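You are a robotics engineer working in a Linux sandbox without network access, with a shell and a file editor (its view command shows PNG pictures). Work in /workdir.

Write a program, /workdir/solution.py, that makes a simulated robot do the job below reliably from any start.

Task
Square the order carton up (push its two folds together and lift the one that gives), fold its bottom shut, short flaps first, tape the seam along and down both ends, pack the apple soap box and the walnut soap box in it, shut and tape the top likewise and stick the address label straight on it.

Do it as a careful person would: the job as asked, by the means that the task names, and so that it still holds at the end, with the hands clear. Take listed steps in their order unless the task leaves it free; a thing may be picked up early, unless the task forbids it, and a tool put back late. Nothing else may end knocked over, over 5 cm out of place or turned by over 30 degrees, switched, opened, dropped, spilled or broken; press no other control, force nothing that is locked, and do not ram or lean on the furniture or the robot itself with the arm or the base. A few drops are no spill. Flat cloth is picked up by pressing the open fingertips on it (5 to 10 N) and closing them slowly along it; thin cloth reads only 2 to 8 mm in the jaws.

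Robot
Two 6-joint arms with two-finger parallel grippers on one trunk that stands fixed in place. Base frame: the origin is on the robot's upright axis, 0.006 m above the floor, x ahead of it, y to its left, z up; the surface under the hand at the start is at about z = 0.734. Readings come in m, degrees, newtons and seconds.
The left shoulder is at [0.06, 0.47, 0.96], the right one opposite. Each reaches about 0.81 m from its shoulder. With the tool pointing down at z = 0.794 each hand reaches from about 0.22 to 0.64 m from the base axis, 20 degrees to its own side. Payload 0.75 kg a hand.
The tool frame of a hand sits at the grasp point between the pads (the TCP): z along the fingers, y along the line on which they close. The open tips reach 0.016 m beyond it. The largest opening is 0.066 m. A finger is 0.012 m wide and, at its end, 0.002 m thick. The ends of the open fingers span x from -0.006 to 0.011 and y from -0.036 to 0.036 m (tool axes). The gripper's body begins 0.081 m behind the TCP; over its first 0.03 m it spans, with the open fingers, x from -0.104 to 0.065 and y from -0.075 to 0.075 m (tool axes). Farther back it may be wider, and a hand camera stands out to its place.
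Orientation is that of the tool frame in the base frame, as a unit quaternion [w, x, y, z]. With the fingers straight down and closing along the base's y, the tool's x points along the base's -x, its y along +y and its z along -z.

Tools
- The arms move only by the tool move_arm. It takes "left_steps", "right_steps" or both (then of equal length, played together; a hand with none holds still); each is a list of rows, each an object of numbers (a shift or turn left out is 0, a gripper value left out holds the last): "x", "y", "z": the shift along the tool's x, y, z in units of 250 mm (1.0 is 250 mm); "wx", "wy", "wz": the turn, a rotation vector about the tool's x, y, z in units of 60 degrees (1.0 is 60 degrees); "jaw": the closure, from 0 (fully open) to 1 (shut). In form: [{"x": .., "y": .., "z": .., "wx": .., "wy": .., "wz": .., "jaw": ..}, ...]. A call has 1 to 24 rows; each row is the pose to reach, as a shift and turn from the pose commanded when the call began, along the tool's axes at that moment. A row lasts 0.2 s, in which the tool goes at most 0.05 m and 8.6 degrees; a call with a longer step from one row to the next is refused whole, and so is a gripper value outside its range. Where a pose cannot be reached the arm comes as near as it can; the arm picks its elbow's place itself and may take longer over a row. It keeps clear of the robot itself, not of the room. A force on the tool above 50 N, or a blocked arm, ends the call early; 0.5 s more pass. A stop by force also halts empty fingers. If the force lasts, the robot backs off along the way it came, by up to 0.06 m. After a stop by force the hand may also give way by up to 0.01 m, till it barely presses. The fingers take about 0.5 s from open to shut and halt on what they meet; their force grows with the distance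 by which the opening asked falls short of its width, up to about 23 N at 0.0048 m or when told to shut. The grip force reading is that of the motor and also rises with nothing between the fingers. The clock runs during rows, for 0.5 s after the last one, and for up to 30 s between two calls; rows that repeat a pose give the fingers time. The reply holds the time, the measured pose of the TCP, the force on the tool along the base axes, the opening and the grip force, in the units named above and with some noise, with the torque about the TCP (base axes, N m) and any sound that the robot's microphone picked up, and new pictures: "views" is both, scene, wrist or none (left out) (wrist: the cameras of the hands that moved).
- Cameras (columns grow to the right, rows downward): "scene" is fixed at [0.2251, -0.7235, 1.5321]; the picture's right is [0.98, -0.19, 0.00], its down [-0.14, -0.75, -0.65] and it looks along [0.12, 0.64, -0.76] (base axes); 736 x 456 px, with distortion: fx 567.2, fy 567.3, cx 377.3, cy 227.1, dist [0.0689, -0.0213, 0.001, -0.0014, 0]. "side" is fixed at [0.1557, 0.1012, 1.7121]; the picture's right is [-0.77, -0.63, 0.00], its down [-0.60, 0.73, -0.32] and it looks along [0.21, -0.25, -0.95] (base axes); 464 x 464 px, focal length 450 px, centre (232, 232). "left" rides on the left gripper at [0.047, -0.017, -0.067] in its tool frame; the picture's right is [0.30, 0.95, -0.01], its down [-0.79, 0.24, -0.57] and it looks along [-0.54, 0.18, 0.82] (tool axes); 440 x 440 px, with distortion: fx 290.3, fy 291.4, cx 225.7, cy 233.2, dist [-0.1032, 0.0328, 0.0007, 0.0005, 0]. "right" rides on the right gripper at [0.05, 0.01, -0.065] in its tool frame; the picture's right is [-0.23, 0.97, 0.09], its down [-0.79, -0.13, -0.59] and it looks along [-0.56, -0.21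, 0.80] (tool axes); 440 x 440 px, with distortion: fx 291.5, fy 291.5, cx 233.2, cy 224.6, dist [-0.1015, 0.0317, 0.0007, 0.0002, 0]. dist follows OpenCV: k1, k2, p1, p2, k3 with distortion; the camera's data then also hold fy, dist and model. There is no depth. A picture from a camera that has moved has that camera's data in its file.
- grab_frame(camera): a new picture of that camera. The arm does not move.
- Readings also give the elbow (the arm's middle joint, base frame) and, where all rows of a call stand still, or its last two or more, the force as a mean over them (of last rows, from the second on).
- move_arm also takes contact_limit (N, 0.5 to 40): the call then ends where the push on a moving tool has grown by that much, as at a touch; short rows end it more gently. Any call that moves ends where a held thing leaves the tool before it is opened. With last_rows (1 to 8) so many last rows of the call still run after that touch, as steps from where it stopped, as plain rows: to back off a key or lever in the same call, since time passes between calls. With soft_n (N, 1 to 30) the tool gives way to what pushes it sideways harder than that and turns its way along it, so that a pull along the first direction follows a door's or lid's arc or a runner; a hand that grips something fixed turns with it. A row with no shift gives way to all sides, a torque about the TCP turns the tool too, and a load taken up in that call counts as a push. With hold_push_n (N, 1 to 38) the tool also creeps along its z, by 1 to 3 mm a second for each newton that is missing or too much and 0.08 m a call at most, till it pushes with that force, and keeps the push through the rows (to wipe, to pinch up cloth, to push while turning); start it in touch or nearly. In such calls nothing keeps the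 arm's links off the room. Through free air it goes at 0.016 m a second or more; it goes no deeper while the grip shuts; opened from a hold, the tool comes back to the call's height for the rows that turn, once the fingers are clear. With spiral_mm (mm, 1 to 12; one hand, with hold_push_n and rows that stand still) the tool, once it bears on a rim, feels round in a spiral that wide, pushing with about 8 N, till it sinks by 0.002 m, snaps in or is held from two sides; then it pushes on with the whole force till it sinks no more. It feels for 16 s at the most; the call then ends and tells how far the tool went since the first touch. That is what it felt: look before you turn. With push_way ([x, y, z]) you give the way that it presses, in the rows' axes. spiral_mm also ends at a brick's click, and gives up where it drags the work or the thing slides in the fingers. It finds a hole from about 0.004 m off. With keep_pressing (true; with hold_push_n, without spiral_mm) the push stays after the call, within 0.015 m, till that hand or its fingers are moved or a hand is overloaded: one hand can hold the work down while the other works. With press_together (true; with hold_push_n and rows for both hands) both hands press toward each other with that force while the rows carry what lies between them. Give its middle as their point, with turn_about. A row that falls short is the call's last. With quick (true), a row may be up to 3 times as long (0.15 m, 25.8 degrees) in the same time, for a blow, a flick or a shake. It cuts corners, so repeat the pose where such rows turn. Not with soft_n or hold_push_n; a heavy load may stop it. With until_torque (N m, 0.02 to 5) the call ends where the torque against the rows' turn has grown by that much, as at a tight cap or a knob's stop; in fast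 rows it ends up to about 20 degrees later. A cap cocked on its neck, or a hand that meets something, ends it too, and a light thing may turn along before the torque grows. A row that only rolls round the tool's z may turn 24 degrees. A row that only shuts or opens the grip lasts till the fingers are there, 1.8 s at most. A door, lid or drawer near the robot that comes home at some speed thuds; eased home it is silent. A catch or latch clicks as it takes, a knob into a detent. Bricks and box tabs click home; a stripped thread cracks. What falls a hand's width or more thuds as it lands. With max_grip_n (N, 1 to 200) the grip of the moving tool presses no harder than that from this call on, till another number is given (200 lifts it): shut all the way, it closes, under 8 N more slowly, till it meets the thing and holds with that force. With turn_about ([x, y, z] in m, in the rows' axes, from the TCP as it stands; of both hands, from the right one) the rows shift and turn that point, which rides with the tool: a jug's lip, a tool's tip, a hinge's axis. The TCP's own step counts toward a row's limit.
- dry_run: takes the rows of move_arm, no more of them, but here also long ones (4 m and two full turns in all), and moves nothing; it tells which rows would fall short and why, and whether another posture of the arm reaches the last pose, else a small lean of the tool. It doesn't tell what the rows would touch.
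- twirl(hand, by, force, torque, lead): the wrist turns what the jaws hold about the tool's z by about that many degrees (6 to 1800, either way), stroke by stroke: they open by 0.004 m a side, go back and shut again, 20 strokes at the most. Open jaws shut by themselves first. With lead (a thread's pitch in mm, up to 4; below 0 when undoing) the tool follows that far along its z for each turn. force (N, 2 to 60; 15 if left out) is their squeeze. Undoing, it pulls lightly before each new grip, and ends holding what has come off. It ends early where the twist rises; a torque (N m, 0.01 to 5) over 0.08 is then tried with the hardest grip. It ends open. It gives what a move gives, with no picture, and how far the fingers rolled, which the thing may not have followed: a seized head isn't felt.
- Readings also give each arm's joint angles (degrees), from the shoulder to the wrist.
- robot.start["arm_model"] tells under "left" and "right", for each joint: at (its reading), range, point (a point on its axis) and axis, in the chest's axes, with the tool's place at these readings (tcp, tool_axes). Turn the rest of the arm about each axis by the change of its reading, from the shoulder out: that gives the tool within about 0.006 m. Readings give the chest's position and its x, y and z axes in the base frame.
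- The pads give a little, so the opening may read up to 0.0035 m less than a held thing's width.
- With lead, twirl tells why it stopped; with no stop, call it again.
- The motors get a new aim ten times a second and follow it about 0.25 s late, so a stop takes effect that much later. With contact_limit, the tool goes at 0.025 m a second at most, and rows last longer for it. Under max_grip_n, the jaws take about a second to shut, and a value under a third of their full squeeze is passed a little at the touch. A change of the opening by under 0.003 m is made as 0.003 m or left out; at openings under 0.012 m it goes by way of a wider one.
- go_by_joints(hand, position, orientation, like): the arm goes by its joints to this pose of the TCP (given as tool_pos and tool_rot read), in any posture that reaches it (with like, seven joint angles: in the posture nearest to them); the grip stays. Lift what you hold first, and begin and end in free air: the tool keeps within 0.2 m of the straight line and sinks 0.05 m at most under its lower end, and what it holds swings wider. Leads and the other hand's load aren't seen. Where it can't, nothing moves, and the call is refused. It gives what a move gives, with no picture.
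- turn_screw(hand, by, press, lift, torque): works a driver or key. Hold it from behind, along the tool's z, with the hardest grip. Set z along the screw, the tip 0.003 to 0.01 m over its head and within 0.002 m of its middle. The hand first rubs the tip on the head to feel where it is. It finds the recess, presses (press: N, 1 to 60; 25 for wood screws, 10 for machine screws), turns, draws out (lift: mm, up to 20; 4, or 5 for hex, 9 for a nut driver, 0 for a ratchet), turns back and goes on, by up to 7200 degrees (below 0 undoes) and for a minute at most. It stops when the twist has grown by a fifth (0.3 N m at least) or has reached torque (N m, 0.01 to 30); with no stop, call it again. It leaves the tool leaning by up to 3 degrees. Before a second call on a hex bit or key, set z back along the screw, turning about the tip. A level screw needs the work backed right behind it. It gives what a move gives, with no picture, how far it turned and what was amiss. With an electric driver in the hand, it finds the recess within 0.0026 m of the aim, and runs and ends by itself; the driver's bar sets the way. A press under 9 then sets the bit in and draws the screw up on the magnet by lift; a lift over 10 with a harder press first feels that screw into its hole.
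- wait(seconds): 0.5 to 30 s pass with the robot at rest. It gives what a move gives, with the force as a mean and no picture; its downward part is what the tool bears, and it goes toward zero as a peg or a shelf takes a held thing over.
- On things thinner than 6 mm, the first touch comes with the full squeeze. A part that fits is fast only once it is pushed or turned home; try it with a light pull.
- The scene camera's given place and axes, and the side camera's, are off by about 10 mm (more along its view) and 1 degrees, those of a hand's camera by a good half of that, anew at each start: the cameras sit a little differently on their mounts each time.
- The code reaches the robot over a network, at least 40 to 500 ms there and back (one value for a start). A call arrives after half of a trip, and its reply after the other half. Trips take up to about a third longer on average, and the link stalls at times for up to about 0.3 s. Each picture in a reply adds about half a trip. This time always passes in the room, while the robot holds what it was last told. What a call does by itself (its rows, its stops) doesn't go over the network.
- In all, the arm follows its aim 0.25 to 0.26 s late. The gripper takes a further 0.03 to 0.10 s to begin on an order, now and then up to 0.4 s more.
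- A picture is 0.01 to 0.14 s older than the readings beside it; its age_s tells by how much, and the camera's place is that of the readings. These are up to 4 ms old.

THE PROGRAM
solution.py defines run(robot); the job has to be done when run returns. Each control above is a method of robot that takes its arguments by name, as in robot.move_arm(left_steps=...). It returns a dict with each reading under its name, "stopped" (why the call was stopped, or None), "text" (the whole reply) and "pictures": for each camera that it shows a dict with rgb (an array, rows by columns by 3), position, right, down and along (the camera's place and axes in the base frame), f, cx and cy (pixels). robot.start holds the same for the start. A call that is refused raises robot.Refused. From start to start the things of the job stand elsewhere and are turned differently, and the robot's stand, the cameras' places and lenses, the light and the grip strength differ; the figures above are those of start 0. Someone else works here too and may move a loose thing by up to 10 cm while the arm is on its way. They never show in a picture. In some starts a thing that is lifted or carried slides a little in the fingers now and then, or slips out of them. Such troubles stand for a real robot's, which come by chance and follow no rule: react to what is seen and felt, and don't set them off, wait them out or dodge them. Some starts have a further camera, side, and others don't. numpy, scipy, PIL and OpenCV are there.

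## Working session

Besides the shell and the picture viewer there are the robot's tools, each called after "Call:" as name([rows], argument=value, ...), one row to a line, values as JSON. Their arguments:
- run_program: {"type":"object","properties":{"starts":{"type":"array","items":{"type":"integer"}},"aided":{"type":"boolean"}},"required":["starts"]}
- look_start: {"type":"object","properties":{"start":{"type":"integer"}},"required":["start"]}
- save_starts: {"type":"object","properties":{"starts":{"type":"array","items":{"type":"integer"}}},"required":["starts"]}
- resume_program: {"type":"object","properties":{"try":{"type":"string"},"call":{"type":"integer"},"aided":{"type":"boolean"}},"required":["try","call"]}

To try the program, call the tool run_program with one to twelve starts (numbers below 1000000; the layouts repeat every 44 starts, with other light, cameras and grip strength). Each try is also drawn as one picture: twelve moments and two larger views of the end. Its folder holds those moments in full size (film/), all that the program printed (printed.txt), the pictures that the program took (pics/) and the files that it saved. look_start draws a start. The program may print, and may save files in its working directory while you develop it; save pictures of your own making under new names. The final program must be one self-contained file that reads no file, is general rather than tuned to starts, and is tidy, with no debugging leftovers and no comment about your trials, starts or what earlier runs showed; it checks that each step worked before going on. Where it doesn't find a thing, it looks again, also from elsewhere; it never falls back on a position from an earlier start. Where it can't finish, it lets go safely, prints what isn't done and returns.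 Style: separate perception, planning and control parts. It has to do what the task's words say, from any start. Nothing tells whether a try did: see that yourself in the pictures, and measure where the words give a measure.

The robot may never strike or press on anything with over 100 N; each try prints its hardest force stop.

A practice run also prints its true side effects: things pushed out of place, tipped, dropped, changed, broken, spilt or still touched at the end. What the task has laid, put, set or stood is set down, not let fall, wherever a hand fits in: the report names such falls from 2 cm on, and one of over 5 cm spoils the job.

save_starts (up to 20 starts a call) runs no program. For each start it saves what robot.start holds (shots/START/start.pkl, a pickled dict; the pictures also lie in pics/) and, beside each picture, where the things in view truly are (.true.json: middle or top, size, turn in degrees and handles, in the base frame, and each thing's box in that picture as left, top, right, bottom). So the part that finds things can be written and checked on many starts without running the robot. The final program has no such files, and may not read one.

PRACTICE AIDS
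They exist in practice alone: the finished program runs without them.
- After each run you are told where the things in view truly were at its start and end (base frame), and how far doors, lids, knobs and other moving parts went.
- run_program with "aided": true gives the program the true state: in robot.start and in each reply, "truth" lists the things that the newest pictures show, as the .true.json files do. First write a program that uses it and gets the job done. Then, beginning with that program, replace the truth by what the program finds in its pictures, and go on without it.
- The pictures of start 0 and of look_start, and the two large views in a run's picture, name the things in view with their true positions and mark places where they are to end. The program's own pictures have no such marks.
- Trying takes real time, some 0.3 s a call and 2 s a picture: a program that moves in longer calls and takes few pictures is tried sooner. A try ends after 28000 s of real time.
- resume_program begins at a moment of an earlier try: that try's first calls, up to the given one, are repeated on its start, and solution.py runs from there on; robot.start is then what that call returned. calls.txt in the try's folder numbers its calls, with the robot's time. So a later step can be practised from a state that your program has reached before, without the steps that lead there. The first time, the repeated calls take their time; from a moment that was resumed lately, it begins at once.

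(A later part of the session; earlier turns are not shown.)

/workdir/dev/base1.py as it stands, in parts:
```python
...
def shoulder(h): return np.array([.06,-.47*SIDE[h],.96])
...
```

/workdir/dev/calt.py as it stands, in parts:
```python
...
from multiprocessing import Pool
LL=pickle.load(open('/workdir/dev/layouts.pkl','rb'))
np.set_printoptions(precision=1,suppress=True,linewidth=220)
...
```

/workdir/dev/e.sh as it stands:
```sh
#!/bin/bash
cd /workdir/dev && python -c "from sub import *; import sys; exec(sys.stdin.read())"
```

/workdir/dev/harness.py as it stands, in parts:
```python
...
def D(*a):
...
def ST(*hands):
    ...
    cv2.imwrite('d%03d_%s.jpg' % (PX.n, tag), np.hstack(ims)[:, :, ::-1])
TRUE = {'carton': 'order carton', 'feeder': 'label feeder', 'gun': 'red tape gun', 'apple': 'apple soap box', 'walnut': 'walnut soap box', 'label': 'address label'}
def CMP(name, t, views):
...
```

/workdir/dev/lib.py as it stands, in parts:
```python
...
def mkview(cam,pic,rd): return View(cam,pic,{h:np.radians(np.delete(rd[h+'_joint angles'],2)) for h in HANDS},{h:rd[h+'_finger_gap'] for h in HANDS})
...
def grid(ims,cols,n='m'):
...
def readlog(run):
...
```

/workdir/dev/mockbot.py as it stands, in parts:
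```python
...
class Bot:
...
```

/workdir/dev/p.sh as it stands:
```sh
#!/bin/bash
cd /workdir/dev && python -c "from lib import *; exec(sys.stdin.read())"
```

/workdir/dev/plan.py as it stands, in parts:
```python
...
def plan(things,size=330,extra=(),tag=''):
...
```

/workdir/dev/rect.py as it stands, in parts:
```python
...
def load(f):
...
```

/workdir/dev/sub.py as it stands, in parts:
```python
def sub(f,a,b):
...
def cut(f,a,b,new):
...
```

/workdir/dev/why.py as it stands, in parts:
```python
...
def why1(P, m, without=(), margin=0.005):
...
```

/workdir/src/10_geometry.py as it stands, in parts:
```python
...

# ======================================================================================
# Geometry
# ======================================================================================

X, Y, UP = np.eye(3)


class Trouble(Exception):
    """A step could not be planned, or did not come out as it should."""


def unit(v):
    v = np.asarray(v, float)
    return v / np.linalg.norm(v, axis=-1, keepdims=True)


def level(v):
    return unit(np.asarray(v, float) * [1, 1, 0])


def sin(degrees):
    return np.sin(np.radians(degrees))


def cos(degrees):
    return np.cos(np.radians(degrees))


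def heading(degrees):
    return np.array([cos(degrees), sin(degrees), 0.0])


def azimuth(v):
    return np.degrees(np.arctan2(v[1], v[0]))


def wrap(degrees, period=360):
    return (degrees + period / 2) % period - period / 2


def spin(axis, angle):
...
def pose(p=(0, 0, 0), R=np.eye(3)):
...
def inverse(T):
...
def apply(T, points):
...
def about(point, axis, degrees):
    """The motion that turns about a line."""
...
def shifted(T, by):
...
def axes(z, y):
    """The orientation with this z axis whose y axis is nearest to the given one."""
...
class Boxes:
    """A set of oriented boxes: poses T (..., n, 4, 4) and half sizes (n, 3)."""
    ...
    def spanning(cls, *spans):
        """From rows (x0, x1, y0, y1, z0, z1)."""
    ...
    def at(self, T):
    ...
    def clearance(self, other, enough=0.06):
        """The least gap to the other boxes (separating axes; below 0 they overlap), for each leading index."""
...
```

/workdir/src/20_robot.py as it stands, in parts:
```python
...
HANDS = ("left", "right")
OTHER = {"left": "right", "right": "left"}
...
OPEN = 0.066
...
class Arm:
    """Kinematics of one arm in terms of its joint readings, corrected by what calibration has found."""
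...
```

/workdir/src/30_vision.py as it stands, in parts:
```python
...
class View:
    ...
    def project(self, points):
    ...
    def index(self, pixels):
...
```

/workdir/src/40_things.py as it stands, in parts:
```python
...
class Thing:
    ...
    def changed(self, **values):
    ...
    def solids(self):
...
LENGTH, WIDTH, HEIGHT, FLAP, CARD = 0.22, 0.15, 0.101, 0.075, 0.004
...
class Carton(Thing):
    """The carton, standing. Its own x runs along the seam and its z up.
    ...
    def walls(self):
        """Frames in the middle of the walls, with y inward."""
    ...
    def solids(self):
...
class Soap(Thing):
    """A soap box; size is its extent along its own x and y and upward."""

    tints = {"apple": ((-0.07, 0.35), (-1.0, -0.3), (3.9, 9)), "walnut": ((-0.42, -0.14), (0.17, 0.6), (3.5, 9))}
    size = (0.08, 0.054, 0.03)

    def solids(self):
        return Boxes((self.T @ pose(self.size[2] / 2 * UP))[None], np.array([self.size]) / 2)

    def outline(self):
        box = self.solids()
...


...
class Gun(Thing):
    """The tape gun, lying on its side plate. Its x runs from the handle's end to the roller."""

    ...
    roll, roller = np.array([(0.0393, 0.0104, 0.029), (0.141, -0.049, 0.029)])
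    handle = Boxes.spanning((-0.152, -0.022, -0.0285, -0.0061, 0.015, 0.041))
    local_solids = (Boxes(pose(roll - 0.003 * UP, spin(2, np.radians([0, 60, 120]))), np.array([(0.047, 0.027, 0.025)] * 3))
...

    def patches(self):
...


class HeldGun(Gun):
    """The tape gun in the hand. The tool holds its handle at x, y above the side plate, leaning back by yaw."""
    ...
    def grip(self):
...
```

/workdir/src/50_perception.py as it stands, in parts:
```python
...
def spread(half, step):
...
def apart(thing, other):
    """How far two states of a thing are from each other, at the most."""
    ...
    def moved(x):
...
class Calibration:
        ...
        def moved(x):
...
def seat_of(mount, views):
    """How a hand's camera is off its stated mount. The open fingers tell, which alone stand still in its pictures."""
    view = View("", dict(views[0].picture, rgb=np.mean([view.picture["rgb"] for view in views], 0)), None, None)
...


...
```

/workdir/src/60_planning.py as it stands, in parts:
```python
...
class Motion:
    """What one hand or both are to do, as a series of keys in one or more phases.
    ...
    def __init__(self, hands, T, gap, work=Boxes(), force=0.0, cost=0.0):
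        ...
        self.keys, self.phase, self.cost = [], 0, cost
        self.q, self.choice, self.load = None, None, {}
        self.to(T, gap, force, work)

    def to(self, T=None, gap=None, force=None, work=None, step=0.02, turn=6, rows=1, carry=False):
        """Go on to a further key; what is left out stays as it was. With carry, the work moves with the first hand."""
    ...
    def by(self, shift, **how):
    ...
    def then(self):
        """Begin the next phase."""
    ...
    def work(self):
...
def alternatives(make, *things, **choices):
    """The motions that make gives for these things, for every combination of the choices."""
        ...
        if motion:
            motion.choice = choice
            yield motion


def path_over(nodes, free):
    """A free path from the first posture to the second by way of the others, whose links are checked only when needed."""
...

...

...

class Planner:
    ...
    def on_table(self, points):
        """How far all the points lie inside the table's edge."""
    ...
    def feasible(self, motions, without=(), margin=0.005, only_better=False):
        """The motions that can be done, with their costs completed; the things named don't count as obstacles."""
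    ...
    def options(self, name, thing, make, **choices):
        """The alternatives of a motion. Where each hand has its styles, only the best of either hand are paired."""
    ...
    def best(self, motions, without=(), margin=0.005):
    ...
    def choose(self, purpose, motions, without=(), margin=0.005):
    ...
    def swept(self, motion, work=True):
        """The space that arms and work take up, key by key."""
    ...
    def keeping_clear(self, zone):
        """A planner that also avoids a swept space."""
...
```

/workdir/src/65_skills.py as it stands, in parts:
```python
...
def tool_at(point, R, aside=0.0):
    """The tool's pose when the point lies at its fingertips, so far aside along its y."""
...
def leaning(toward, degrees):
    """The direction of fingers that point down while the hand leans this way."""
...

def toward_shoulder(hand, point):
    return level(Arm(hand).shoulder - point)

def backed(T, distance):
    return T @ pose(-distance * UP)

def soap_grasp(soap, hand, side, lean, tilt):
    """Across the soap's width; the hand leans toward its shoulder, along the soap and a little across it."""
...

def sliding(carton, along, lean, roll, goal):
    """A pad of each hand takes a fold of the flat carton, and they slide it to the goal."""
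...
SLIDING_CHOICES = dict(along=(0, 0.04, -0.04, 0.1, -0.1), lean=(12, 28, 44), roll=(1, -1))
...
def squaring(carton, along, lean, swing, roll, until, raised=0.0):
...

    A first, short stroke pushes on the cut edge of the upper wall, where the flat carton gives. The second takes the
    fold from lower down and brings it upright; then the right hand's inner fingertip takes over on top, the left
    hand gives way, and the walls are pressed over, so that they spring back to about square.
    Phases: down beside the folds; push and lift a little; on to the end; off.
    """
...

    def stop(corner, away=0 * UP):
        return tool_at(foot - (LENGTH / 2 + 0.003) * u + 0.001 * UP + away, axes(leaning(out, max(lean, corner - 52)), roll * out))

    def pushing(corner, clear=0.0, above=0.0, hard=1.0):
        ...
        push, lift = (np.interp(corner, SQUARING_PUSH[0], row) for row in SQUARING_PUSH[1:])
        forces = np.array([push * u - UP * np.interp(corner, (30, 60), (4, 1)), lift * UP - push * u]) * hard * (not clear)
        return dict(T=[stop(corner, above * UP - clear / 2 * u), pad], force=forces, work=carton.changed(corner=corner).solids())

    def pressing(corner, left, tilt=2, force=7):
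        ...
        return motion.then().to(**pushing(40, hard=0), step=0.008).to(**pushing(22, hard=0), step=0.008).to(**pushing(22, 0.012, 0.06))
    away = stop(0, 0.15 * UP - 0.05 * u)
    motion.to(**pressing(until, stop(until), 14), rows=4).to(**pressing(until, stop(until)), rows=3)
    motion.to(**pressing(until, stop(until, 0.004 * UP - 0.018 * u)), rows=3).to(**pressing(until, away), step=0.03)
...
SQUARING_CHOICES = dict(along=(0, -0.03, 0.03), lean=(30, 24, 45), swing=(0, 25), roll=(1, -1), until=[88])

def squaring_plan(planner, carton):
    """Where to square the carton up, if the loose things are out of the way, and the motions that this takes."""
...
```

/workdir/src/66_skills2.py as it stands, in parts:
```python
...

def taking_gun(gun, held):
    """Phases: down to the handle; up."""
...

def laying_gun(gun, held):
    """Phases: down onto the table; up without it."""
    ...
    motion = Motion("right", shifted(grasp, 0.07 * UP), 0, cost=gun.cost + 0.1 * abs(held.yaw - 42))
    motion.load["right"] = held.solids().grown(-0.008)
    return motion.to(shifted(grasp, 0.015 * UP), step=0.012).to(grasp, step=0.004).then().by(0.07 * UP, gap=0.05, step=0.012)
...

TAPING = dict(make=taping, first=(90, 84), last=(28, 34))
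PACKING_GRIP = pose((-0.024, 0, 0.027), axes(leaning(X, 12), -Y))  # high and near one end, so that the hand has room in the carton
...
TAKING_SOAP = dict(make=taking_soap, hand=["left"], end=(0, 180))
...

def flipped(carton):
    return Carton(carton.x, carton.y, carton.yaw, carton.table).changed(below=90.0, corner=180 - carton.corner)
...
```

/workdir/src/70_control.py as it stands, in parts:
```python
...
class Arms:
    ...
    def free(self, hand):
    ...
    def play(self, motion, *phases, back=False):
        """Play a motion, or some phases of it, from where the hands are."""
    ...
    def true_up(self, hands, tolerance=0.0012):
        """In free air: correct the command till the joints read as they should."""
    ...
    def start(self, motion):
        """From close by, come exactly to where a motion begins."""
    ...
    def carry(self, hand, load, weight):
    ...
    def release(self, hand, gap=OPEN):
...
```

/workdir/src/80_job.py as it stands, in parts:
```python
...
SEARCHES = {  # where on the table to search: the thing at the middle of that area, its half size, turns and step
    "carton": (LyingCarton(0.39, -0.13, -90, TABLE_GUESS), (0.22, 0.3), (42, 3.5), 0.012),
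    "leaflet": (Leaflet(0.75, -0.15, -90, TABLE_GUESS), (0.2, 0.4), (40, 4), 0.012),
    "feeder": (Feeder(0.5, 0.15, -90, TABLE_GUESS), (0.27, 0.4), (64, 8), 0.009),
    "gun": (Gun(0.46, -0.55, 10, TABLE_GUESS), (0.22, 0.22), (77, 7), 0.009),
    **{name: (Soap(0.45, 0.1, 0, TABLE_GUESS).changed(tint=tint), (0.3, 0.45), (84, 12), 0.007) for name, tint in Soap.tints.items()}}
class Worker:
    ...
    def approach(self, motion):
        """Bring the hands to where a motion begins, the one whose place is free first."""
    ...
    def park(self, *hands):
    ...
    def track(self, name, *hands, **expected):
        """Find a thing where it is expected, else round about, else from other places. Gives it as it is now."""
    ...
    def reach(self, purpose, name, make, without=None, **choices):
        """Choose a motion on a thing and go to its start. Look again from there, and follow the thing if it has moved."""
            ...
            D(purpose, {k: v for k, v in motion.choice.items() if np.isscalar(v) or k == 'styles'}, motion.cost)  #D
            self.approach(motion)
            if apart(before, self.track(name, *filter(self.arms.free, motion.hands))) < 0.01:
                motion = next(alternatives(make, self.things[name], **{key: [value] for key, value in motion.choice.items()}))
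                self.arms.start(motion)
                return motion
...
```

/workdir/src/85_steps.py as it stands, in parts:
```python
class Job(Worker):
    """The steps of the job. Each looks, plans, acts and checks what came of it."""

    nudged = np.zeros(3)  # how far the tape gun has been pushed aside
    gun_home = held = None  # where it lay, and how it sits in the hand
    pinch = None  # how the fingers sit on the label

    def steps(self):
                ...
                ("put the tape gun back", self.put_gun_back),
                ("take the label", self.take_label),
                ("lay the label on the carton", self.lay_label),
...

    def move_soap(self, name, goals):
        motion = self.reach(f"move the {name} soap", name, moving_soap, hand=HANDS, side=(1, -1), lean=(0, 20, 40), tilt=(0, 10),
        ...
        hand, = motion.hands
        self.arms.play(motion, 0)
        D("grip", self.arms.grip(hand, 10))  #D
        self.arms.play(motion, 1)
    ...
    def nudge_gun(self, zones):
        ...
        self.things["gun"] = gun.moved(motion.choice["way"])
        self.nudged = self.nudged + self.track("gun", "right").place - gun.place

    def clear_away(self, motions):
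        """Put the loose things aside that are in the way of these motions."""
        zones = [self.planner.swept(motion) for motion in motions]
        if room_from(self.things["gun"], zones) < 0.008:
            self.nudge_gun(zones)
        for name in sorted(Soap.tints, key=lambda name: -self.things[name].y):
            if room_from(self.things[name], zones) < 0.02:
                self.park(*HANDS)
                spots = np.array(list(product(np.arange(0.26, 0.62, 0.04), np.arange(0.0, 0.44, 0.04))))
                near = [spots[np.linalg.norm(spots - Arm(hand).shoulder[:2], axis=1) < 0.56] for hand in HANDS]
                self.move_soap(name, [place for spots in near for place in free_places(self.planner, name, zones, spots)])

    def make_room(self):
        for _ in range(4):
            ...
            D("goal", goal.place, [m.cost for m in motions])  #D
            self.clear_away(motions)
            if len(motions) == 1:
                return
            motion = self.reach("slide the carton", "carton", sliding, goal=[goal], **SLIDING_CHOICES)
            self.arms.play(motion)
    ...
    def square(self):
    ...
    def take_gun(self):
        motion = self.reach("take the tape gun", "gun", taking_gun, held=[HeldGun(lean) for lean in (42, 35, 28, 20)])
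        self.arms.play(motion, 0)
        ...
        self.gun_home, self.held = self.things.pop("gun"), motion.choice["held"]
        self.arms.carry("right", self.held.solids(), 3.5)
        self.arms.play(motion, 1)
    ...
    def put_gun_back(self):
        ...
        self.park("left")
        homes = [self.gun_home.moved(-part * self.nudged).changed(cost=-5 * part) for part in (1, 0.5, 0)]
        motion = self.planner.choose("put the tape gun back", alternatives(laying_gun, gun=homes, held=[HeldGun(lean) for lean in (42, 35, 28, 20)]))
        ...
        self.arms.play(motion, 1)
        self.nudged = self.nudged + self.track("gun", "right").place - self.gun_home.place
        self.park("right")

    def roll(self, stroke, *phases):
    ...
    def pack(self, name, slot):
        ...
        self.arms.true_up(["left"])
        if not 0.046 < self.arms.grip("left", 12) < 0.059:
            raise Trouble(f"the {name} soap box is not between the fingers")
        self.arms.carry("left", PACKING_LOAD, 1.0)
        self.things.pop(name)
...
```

```bash
cd /workdir && dev/p.sh <<'EOF'
L=readlog('069_start9'); last=None
for e in L:
    for t in e.get('truth') or []:
        if t['name']=='red tape gun' and (t['centre'],t['yaw'])!=last: last=(t['centre'],t['yaw']); print(e['n'],last)
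LL=pickle.load(open('/workdir/dev/layouts.pkl','rb')); ims=[]
xs,ys=np.arange(.95,.1,-.008),np.arange(.9,-1.1,-.008)
for s in range(40):
    st=start(s); P=np.stack([*np.meshgrid(xs,ys,indexing='ij'),np.full((len(xs),len(ys)),LL[s]['carton'][3])],-1); im=np.zeros(P.shape,np.uint8)
    for c in ('side','scene'):
        if c in st['pictures']:
            v=mkview(c,st['pictures'][c],st); at=v.index(v.project(P)); m=v.inside[at]; im[m]=v.rgb[at][m]
    for y in (.4,.5,-.7): im[::3,int((.9-y)/.008)]=(0,255,0)
    cv2.putText(im,str(s),(3,100),0,.5,(255,255,255)); ims.append(im)
grid(ims,6)
EOF
```

```text
7 ([0.46, -0.56, 0.773], 21.0)
```

View /workdir/pics/m.png

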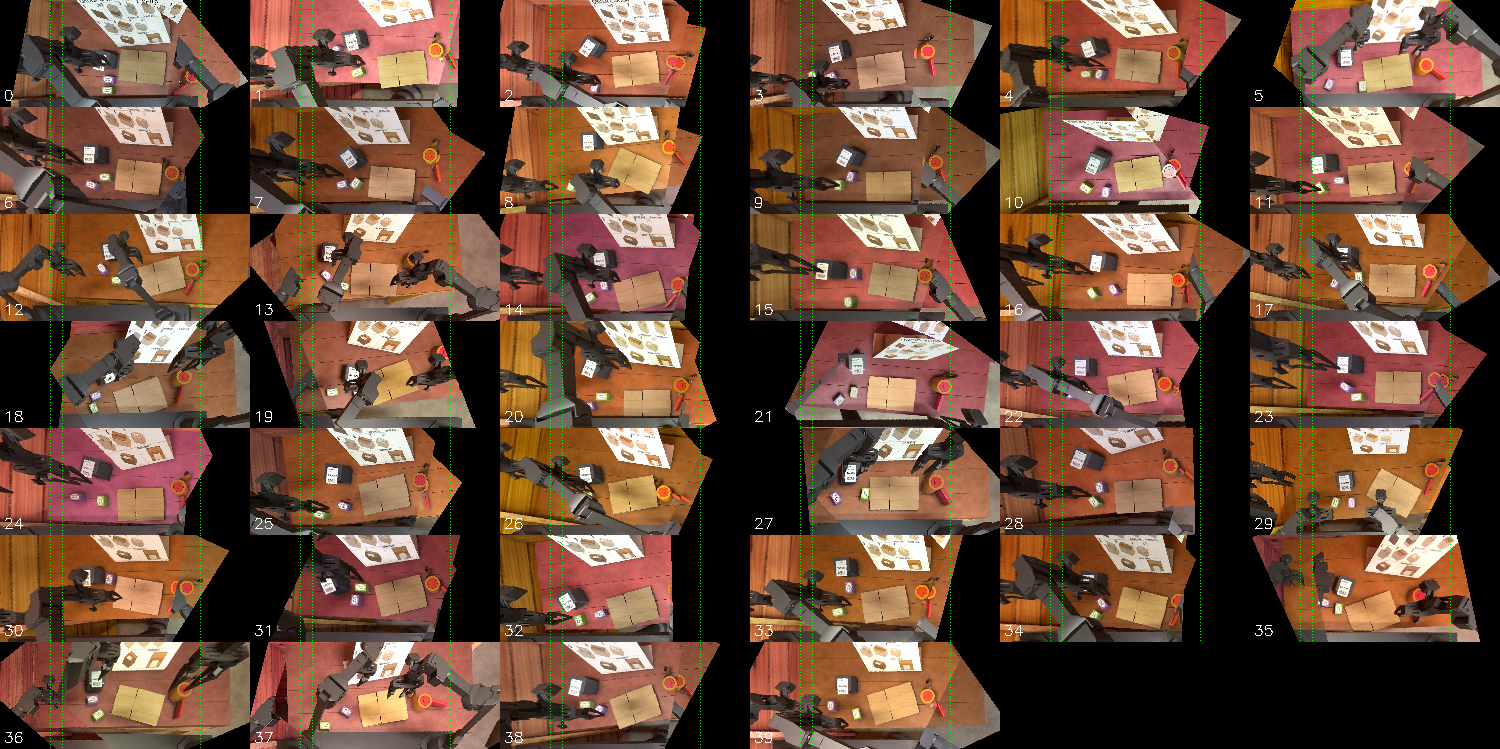

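```bash
cd /workdir && dev/p.sh <<'EOF'
from plan import plan
LL=pickle.load(open('/workdir/dev/layouts.pkl','rb'))
grid([plan({n:SEARCHES[n][0].changed(**dict(zip(('x','y','yaw','table'),LL[s][n]))) for n in SEARCHES},480,tag=s) for s in (0,18,29,5,19,26,30,31,36)],3)
EOF
```

```text
(no output)
```

View /workdir/pics/m.png

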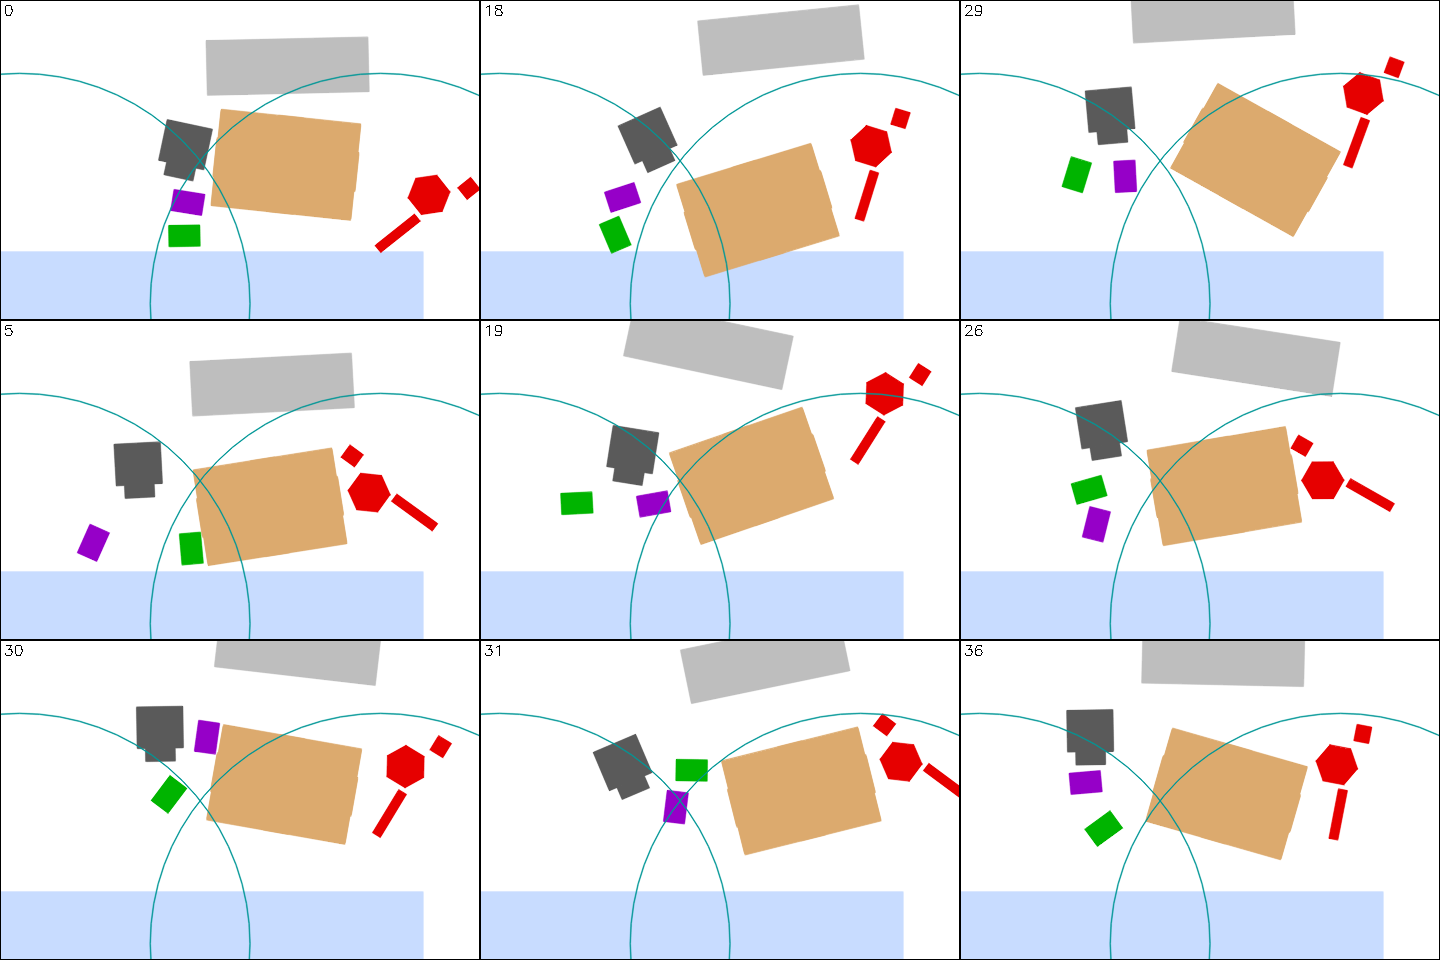

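```bash
cd /workdir && sed -n '/^def axes/,/^def twist/p;/^class Boxes/,$p' src/10_geometry.py | grep -v '^$'; cat > /tmp/pre.py <<'EOF'
from mockbot import Bot
j=Job(Bot(3)); P=j.planner; j.things['carton']=Carton(.4,0,90,.738); P.table_edge=pose(.2*X)
j.arms.boxes=lambda h:Boxes()
def cost(ms,w=['carton']):
    m=P.best(ms,w); return '%.1f'%m.cost if m else '-'
SHUT=dict(flap0=90,flap1=90,flap2=90,flap3=90)
EOF
dev/p.sh <<'EOF'
exec(open('/tmp/pre.py').read())
for y in (-.45,-.55,-.62):
  for x in (.36,.42,.48,.54,.62):
    print(y,x,*['%-9s'%(cost([taking_gun(Gun(x,y,a,.738),HeldGun(42))]).replace('-','') or why1(P,taking_gun(Gun(x,y,a,.738),HeldGun(42)),['carton'])[2:-3]) for a in range(-50,81,10)])
EOF
```

```text
def axes(z, y):
    """The orientation with this z axis whose y axis is nearest to the given one."""
    z = unit(z)
    y = unit(y - z * np.dot(y, z))
    return np.column_stack([np.cross(y, z), y, z])
def twist(T):
class Boxes:
    """A set of oriented boxes: poses T (..., n, 4, 4) and half sizes (n, 3)."""
    def __init__(self, T=np.zeros((0, 4, 4)), half=np.zeros((0, 3))):
        self.T, self.half = T, half
    @classmethod
    def spanning(cls, *spans):
        """From rows (x0, x1, y0, y1, z0, z1)."""
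        spans = np.array(spans, float).reshape(-1, 3, 2)
        return cls(pose(spans.mean(2)), abs(spans[..., 1] - spans[..., 0]) / 2)
    def at(self, T):
        return Boxes(T[..., None, :, :] @ self.T, self.half)
    def __getitem__(self, which):
        return Boxes(self.T[..., which, :, :], self.half[which])
    def grown(self, by):
        return Boxes(self.T, self.half + by)
    def __add__(self, other):
        lead = np.broadcast_shapes(self.T.shape[:-3], other.T.shape[:-3])
        both = [np.broadcast_to(b.T, lead + b.T.shape[-3:]) for b in (self, other)]
        return Boxes(np.concatenate(both, -3), np.concatenate([self.half, other.half]))
    def corners(self):
        signs = np.array([[x, y, z] for x in (-1, 1) for y in (-1, 1) for z in (-1, 1)])
        return (signs * self.half[:, None]) @ np.swapaxes(self.T[..., :3, :3], -1, -2) + self.T[..., None, :3, 3]
    def clearance(self, other, enough=0.06):
        """The least gap to the other boxes (separating axes; below 0 they overlap), for each leading index."""
        lead = np.broadcast_shapes(self.T.shape[:-3], other.T.shape[:-3])
        least = np.full(int(np.prod(lead)), enough)
        if not len(self.half) or not len(other.half):
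            return least.reshape(lead)
        A, B = (np.broadcast_to(b.T, lead + b.T.shape[-3:]).reshape((-1,) + b.T.shape[-3:]) for b in (self, other))
        offset = (A[:, None, :, :3, 3] - B[:, :, None, :3, 3]) @ B[:, :, :3, :3]
        rough = np.linalg.norm(np.maximum(abs(offset) - other.half[:, None], 0), axis=-1) - np.linalg.norm(self.half, axis=1)
        k, j, i = np.nonzero(rough < enough)
        t, a, b = offset[k, j, i], other.half[j], self.half[i]
        R = np.swapaxes(B[k, j, :3, :3], 1, 2) @ A[k, i, :3, :3]
        S, n1, n2 = abs(R), [1, 2, 0], [2, 0, 1]
        faces_a = abs(t) - a - (S * b[:, None]).sum(2)
        faces_b = abs((t[:, :, None] * R).sum(1)) - b - (S * a[:, :, None]).sum(1)
        edges = (abs(t[:, n2, None] * R[:, n1] - t[:, n1, None] * R[:, n2]) - a[:, n1, None] * S[:, n2] - a[:, n2, None] * S[:, n1]
                 - b[:, None, n1] * S[:, :, n2] - b[:, None, n2] * S[:, :, n1] - 1e-5) / np.sqrt(np.maximum(1 - R * R, 1e-10))
        np.minimum.at(least, k, np.hstack([faces_a, faces_b, edges.reshape(-1, 9)]).max(1))
        return least.reshape(lead)
-0.45 0.36 d405-stand d405-stand d405-stand d405-stand d405-stand j3        d405-stand d405-stand d405-stand d405-stand 0.5       0.4       0.4       0.4      
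-0.45 0.42 0.4       0.4       0.9       1.4       d405-stand j3        1.3       0.9       0.5       0.5       0.4       0.4       0.4       0.4      
-0.45 0.48 0.4       0.4       0.4       0.5       0.5       j3        0.5       0.5       0.4       0.4       0.4       0.4       0.4       0.4      
-0.45 0.54 0.4       0.4       0.4       0.5       0.5       j3        0.5       0.4       0.4       0.4       0.4       0.4       0.3       0.3      
-0.45 0.62 0.4       0.4       0.4       0.4       0.4       j3        0.4       0.4       0.4       0.4       0.3       0.3       0.4       1.1      
-0.55 0.36 d405-stand d405-stand d405-stand j3        d405-stand d405-stand d405-stand 0.7       0.5       0.5       0.5       0.4       0.4       0.4      
-0.55 0.42 0.5       0.5       1.0       1.9       d405-stand 1.4       1.3       0.5       0.5       0.4       0.4       0.4       0.4       0.4      
-0.55 0.48 0.4       0.5       0.5       0.7       j3        0.5       0.5       0.5       0.4       0.4       0.4       0.4       0.4       0.4      
-0.55 0.54 0.4       0.4       0.5       0.6       j3        0.5       0.4       0.4       0.4       0.4       0.4       0.4       0.4       0.4      
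-0.55 0.62 0.4       0.4       0.4       0.5       j3        0.4       0.4       0.4       0.4       0.4       0.4       0.5       1.3       reach    
-0.62 0.36 d405-stand d405-stand j3        d405-stand d405-stand 0.5       0.5       0.5       0.5       0.5       0.5       0.4       0.4       0.4      
-0.62 0.42 0.5       0.5       1.5       1.9       1.3       0.5       0.5       0.5       0.5       0.4       0.4       0.4       0.4       0.4      
-0.62 0.48 0.5       0.5       0.5       j3        0.5       0.5       0.5       0.4       0.4       0.4       0.4       0.4       0.4       0.4      
-0.62 0.54 0.5       0.5       0.5       j3        0.6       0.4       0.4       0.4       0.4       0.4       0.4       0.4       0.5       1.1      
-0.62 0.62 0.4       0.5       0.5                 0.6       0.4       0.4       0.4       0.4       0.4       0.7       1.5       reach     reach    
```

```bash
cd /workdir && cat dev/sub.py && dev/e.sh <<'EOF'
cut(65,'def soap_grasp(','def sliding(','''def moving(thing, hand, side, lean, tilt, along, goal, height):
    """The fingers take a soap box, or the tape gun's handle, across its width, so far along from the usual place. The
    hand leans toward its shoulder, and tilts across. Phases: down to it; over to the goal; up again."""
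    ahead, across = (axis * np.sign(axis @ (Arm(hand).shoulder - thing.place)) for axis in thing.T[:3, :2].T)
    grasp = tool_at(apply(thing.T, thing.hold) + along * ahead, axes(leaning(ahead, lean) - across * sin(tilt), side * across))
    there = goal.T @ inverse(thing.T) @ grasp
    cost = goal.cost + 0.005 * lean + 0.05 * abs(tilt) + 15 * abs(along) + 12 * height
    motion = Motion(hand, shifted(grasp, 0.05 * UP), OPEN, thing.solids(), cost=cost)
    motion.to(grasp, step=0.012).then().by(height * UP, gap=thing.breadth, force=thing.drag * unit(goal.place - thing.place + 1e-9), step=0.012, carry=True)
    motion.to(shifted(there, height * UP), step=0.008 if thing.drag else 0.02, carry=True).to(there, force=0, step=0.008, carry=True)
    return motion.then().by(0.05 * UP, gap=OPEN)


def nudging(soap, hand, way, far, lean, roll):
    """Two fingertips push a soap box along the table by one of its sides."""
    ahead = heading(soap.yaw + way)
    side = soap.place + 0.015 * UP - (soap.size[way % 180 // 90] / 2 + 0.012 - 0.016 * sin(lean)) * ahead
    touch = tool_at(side, axes(leaning(-ahead, lean), roll * np.cross(ahead, UP)))
    motion = Motion(hand, shifted(touch, 0.05 * UP - 0.008 * ahead), 0.03, soap.solids(), cost=10 * far)
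    motion.by(-0.05 * UP, step=0.012).to(touch).by(far * ahead, force=ahead, step=0.008, carry=True)
    return motion.by(-0.01 * ahead, force=0).by(0.05 * UP)


''')
cut(65,'def toward_shoulder(','def backed(','')
sub(65,'''    def stop(corner, away=0 * UP):
        return tool_at(foot - (LENGTH / 2 + 0.003) * u + 0.001 * UP + away, axes(leaning(out, max(lean, corner - 52)), roll * out))
''','''    def facing(corner):
        return cos(corner) * UP - sin(corner) * u

    def stop(corner, away=0 * UP):
        on = 0.001 * UP - 0.003 * u if short else CARD * (UP + facing(corner)) + 0.013 * facing(corner - 90)
        return tool_at(foot - LENGTH / 2 * u + on + away, axes(leaning(out, max(lean, corner - 52)), roll * out))
''')
sub(65,'''        forces = np.array([push * u - UP * np.interp(corner, (30, 60), (4, 1)), lift * UP - push * u]) * hard * (not clear)
        return dict(T=[stop(corner, above * UP - clear / 2 * u), pad], force=forces, work=carton.changed(corner=corner).solids())
''','''        hold = push * u - UP * np.interp(corner, (30, 60), (4, 1)) if short else -facing(corner) * np.interp(corner, (30, 60, 90), (9, 5, 3.5))
        forces = np.array([hold, lift * UP - push * u]) * hard * (not clear)
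        return dict(T=[stop(corner, above * UP - short * clear / 2 * u), pad], force=forces, work=carton.changed(corner=corner).solids())
''')
sub(65,'''    A first, short stroke pushes on the cut edge of the upper wall, where the flat carton gives. The second takes the
    fold from lower down and brings it upright; then the right hand's inner fingertip takes over on top, the left
    hand gives way, and the walls are pressed over, so that they spring back to about square.
''','''    A first, short stroke pushes on the cut edge of the upper wall, where the flat carton gives. The second takes both
    folds by the walls beside them and brings these upright; then the right hand's inner fingertip takes over on top,
    the left hand gives way, and the walls are pressed over, so that they spring back to about square.
''')
sub(65,'''    away = stop(0, 0.15 * UP - 0.05 * u)
''','''    away = stop(0, 0.143 * UP - 0.066 * u)
''')
s=open('/workdir/src/65_skills.py').read(); i=s.index('def squaring_plan')
open('/workdir/src/65_skills.py','w').write(s[:i].rstrip()+'\n')
s=open('/workdir/src/66_skills2.py').read(); i=s.index('def flipped(carton)')
open('/workdir/src/66_skills2.py','w').write(s[:i].rstrip()+'\n')
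open('/workdir/src/68_places.py','w').write('''

# ======================================================================================
# Planning: where things are to be
# ======================================================================================

LOOSE = ("gun", *Soap.tints)
WORK_AREA = Boxes.spanning((0.2, 0.54, -0.27, 0.15, 0, 0.19), (0.2, 0.48, -0.38, 0.23, 0, 0.04))


def room_from(thing, zones):
    return min(thing.solids().clearance(zone, 0.07).min() for zone in zones)


def squaring_plan(planner, carton):
    """Where the flat carton should lie, if the loose things are out of the way, and the motions that slide it there
    and square it up. Where one slide doesn't do, it is just a slide to a better place."""
    loose = ("carton", *LOOSE)
    needs = Boxes.spanning((-0.2, -0.11, -0.08, 0.03, 0, 0.1), (0.26, 0.35, -0.04, 0.04, 0, 0.15), (-0.13, 0.26, -0.13, 0.13, 0, 0.15))
    goals = [carton.moved(by, np.clip(-85 - carton.yaw, -20, 20)) for by in product(spread(0.15, 0.025), repeat=2) if np.hypot(*by) > 0.02]
    T, furniture = np.array([goal.T for goal in goals]), planner.furniture(loose)
    costs = sum(weight * (0.02 - needs[k:k + 1].at(T).clearance(furniture, 0.02)) for k, weight in enumerate((15, 40, 60)))
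    costs += 25 * np.maximum(np.linalg.norm((T @ [-LENGTH / 2, 0, 0, 1])[:, :2] - Arm("left").shoulder[:2], axis=1) - 0.6, 0)
    costs += [3 * apart(goal, carton) + 200 * max(0.07 - planner.on_table(goal.walls()[:, :3, 3]), 0) for goal in goals]
    plans, slides = [], []
    for goal in [carton] + [goals[k] for k in np.argsort(costs)[:30]]:
        motions = [] if goal is carton else [planner.best(alternatives(sliding, carton, goal=[goal], **SLIDING_CHOICES), loose)]
        if all(motions):
            slides += [(goal, motions)] * len(motions)
            last = planner.best(alternatives(squaring, goal.moved(0.012 * Y), **SQUARING_CHOICES), loose)
            if last:
                plans.append((last.cost + 0.8 * len(motions), goal, motions + [last]))
                if len(plans) == 3 or last.cost < 3.2:
                    break
    if not plans + slides:
        raise Trouble("no room to square the carton up")
    return min(plans, key=lambda plan: plan[0])[1:] if plans else slides[0]


def well_placed(planner, name, thing, zones, margin):
    """Is a loose thing clear of the zones and the work area, and can it be taken from there when it is needed?"""
    area = WORK_AREA.at(pose([thing.table * UP]))
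    taking = planner.options(name, thing, **(dict(TAKING_GUN, lean=[42]) if name == "gun" else TAKING_SOAP))
    return room_from(thing, (area, *zones)) > margin and bool(planner.keeping_clear(area[:1]).best(taking, (name, "carton", *HANDS), margin))


def free_places(planner, name):
    """Places on the table for a loose thing, the nearest first."""
    thing, furniture = planner.things[name], planner.furniture([name])
    if name == "gun":
        places = [thing.moved(by, turn) for *by, turn in product(spread(0.12, 0.02), np.arange(-0.16, 0.03, 0.02), spread(30, 15))]
    else:
        places = [thing.changed(x=x, y=y, yaw=thing.yaw + turn)
                  for x, y, turn in product(np.arange(0.28, 0.58, 0.04), np.arange(0.07, 0.4, 0.04), spread(90, 45))]
    for place in sorted(places, key=partial(apart, thing)):
        if room_from(place, [furniture]) > 0.025 and planner.on_table(apply(place.T, place.hold)) > 0.055:
            yield place.changed(cost=2 * apart(thing, place))


def moving_plan(planner, name, goals):
    """A motion that brings a loose thing to one of the goals, if there is one. The tape gun stays on the table."""
    thing, goals, heights = planner.things[name], list(goals), [0.002] if name == "gun" else (0.02, 0.045, 0.09)
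    grasps = alternatives(moving, thing, goal=[thing], height=heights[:1], side=(1, -1), **GRASPS[name == "gun"])
    grasps = sorted(planner.feasible(grasps, (name, *HANDS)), key=lambda grasp: grasp.cost)[:8]
    motions = (alternatives(moving, thing, **dict(only(grasp.choice), goal=goals, height=heights)) for grasp in grasps)
    return next(filter(None, (planner.best(some, (name, *HANDS)) for some in motions)), None)


def tidying_plans(planner, zones):
    """Gives names of loose things that are not well placed, with motions, or None, that would help: first those that
    bring them to a good place, then those to a stopover, then pushes that set them free."""
    astray = [name for name, thing in planner.things.items() if name in LOOSE and not well_placed(planner, name, thing, zones, 0.01)]
    soaps = {name: planner.things[name] for name in astray if name != "gun"}
    for name in sorted(astray, key=lambda name: -planner.things[name].y):
        good = (place for place in free_places(planner, name) if well_placed(planner, name, place, zones, 0.024))
        yield name, moving_plan(planner, name, islice(good, 12))
    for name, soap in soaps.items():
        nearer = (place for place in free_places(planner, name) if (place.place - soap.place) @ heading(120) > 0.06)
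        yield name, moving_plan(planner, name, islice(nearer, 0, 36, 3))
    for name, soap in soaps.items():
        for far, way in product((0.03, 0.05, 0.08), (0, 90, 180, 270)):
            after = soap.moved(far * heading(soap.yaw + way))
            grasps = alternatives(moving, after, goal=[after], height=[0.02], side=(1, -1), **dict(GRASPS[False], along=[0], tilt=[0]))
            if planner.on_table(after.place) > 0.05 and planner.best(grasps, (name, *HANDS), 0.01):
                pushes = alternatives(nudging, soap, hand=HANDS, way=[way], far=[far], lean=(20, 0, 38, -20), roll=(1, -1))
                yield name, planner.best(pushes, (name, *HANDS))


'''+s[i:])
sub(65,'''def nudging(soap''','''GRASPS = {False: dict(hand=HANDS, lean=(0, 20, 35, 50), tilt=(0, 10, 18, -10), along=(0, 0.022, -0.022)),  # for soap
          True: dict(hand=["right"], lean=(0, 15, 30), tilt=[0], along=(0, 0.02))}  # for the tape gun


def nudging(soap''')
sub(60,'''def path_over(''','''def only(choice):
    """A choice that has been made, in the form of choices."""
    return {name: [value] for name, value in choice.items()}


def path_over(''')
sub(60,'''            motion.choice = choice
''','''            motion.make, motion.choice = make, choice
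''')
sub(60,'self.q, self.choice, self.load = None, None, {}','self.q, self.make, self.choice, self.load = None, None, None, {}')
sub(80,'**{key: [value] for key, value in motion.choice.items()}','**only(motion.choice)')
sub(40,'''    size = (0.08, 0.054, 0.03)
''','''    size = (0.08, 0.054, 0.03)
    hold, breadth, drag = (0, 0, 0.015), 0.054, 0.0  # where the fingertips take it to put it aside, and what pull that needs
''')
sub(40,'''    handle = Boxes.spanning((-0.152''','''    hold, breadth, drag = (-0.05, -0.0173, 0.018), 0.022, 3.0
    handle = Boxes.spanning((-0.152''')
cut(66,'def taking_gun(','def laying_gun(','''def taking_gun(gun, lean, turn):
    """The jaws may stand turned a little against the handle, which then gives way. Phases: down to the handle; up."""
    grasp = gun.T @ HeldGun(lean).grip
    grasp = about(grasp[:3, 3], UP, turn) @ grasp
    motion = Motion("right", shifted(grasp, 0.07 * UP), OPEN, gun.solids()[:3], cost=0.2 * abs(lean - 42) + 0.05 * abs(turn))
    return motion.to(grasp, gap=0.05, step=0.012).then().by(0.1 * UP, gap=0, step=0.008, carry=True)


''')
cut(66,'def laying_gun(','    motion.load["right"] = held.solids().grown','''def laying_gun(gun, lean):
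    """Phases: down onto the table; up without it."""
    held = HeldGun(lean)
    grasp = gun.T @ held.grip
    motion = Motion("right", shifted(grasp, 0.07 * UP), 0, cost=gun.cost + 0.2 * abs(lean - 42))
''')
sub(66,'TAPING = dict(make=taping','TAKING_GUN = dict(make=taking_gun, lean=(42, 35), turn=(0, 7, -7))\nTAPING = dict(make=taping')
cut(85,'    def move_soap(','    def make_room(','''    def shift(self, name, plan):
        """Push or carry a loose thing as planned."""
        hand, = plan.hands
        self.park(OTHER[hand])
        motion = self.reach(f"move the {name}", name, plan.make, **only(plan.choice))
        self.arms.play(motion, 0)
        if plan.make is moving:
            self.arms.true_up([hand])
            self.take_hold(hand, name, 200 if name == "gun" else 10)
            self.arms.play(motion, 1)
            ST(hand)  #D
            self.arms.release(hand)
            self.arms.play(motion, 2)
        T = motion.keys[-1].work.T[0] @ inverse(motion.keys[0].work.T[0]) @ self.things[name].T
        self.track(name, hand, x=T[0, 3], y=T[1, 3], yaw=azimuth(T[:3, 0]))

    def take_hold(self, hand, name, force):
        if abs(self.arms.grip(hand, force) + 0.001 - self.things[name].breadth) > 0.006:
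            raise Trouble(f"the {name} is not between the fingers")

    def tidy(self, *motions):
        """Put the loose things where they are to hand, and out of the way of the work and of these motions."""
        zones = [self.planner.swept(motion) for motion in motions]
        for _ in range(8):
            name, plan = next(((name, plan) for name, plan in tidying_plans(self.planner, zones) if plan), (None, None))
            if not plan:
                break
            self.shift(name, plan)
        D("astray", [name for name in LOOSE if name in self.things and not well_placed(self.planner, name, self.things[name], zones, 0.01)].__repr__())  #D
        self.park(*HANDS)

''')
sub(85,'''            self.clear_away(motions)
            if len(motions) == 1:
                return
''','''            self.tidy(*motions)
            if motions[0].make is squaring:
                return
''')
cut(85,'    nudged = np.zeros','    pinch = None','''    gun_home = gun_place = held = None  # where the tape gun lay at first and where last, and how it sits in the hand
''')
sub(85,'''        self.arms.play(motion, 0)
        if plan.make is moving:''','''        self.gun_home = self.gun_home or name == "gun" and self.things["gun"]
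        self.arms.play(motion, 0)
        if plan.make is moving:''')
cut(85,'        motion = self.reach("take the tape gun"','        self.arms.carry("right", self.held','''        motion = self.reach("take the tape gun", "gun", **TAKING_GUN)
        self.arms.play(motion, 0)
        self.arms.true_up(["right"])
        self.take_hold("right", "gun", 200)
        self.gun_place, self.held = self.things.pop("gun"), HeldGun(motion.choice["lean"])
        self.gun_home = self.gun_home or self.gun_place
''')
cut(85,'        homes = [self.gun_home.moved(','        self.approach(motion)\n        self.arms.true_up(["right"])\n        self.arms.play(motion, 0)\n        self.arms.release("right"','''        motion = self.planner.choose("put the tape gun back", alternatives(laying_gun, gun=close_to(self.gun_place), lean=(42, 35)))
''')
sub(85,'''        self.nudged = self.nudged + self.track("gun", "right").place - self.gun_home.place
        self.park("right")
''','''        self.track("gun", "right")
        self.park("right")

    def restore_gun(self):
        for _ in range(3):
            gun = self.things["gun"]
            if np.linalg.norm(gun.place - self.gun_home.place) < 0.032 and abs(wrap(gun.yaw - self.gun_home.yaw)) < 20:
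                return self.park("right")
            plan = moving_plan(self.planner, "gun", close_to(self.gun_home))
            if plan:
                self.shift("gun", plan)
        raise Trouble("the tape gun doesn't get back to its place")
''')
sub(85,'''                ("take the label", self.take_label),''','''                ("leave the tape gun as it lay", self.restore_gun),
                ("take the label", self.take_label),''')
sub(85,'''        if not 0.046 < self.arms.grip("left", 12) < 0.059:
            raise Trouble(f"the {name} soap box is not between the fingers")
''','''        self.take_hold("left", name, 12)
''')
sub(68,'def moving_plan(','''def close_to(thing):
    places = [thing.moved(by, turn) for *by, turn in product(spread(0.015, 0.015), spread(0.015, 0.015), spread(10, 10))]
    return [place.changed(cost=30 * apart(thing, place)) for place in places]


def moving_plan(''')
EOF
grep -n "import\|^def wrap" -A0 src/*.py | head -20; grep -n "def wrap" -A3 src/10_geometry.py
```

```text
def sub(f,a,b):
    import glob
    f=glob.glob('/workdir/src/%s*'%f)[0] if str(f).isdigit() else f
    s=open(f).read(); assert s.count(a)==1,(f,a,s.count(a)); open(f,'w').write(s.replace(a,b))
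def cut(f,a,b,new):
    "replace from marker a up to (not incl.) marker b"
    import glob
    f=glob.glob('/workdir/src/%s*'%f)[0] if str(f).isdigit() else f
    s=open(f).read(); assert s.count(a)==1,(f,a,s.count(a)); i=s.index(a); j=len(s) if b is None else s.index(b,i+1); open(f,'w').write(s[:i]+new+s[j:])
src/10_geometry.py:1:import copy
src/10_geometry.py:2:import re
src/10_geometry.py:3:from functools import lru_cache, partial
src/10_geometry.py:4:from itertools import product
src/10_geometry.py:5:from types import SimpleNamespace
--
src/10_geometry.py:7:import cv2
src/10_geometry.py:8:import numpy as np
src/10_geometry.py:9:from scipy import ndimage
src/10_geometry.py:10:from scipy.optimize import least_squares
src/10_geometry.py:11:from scipy.sparse.csgraph import shortest_path
src/10_geometry.py:12:from scipy.spatial.transform import Rotation
--
src/10_geometry.py:50:def wrap(degrees, period=360):
50:def wrap(degrees, period=360):
51-    return (degrees + period / 2) % period - period / 2
52-
53-
```

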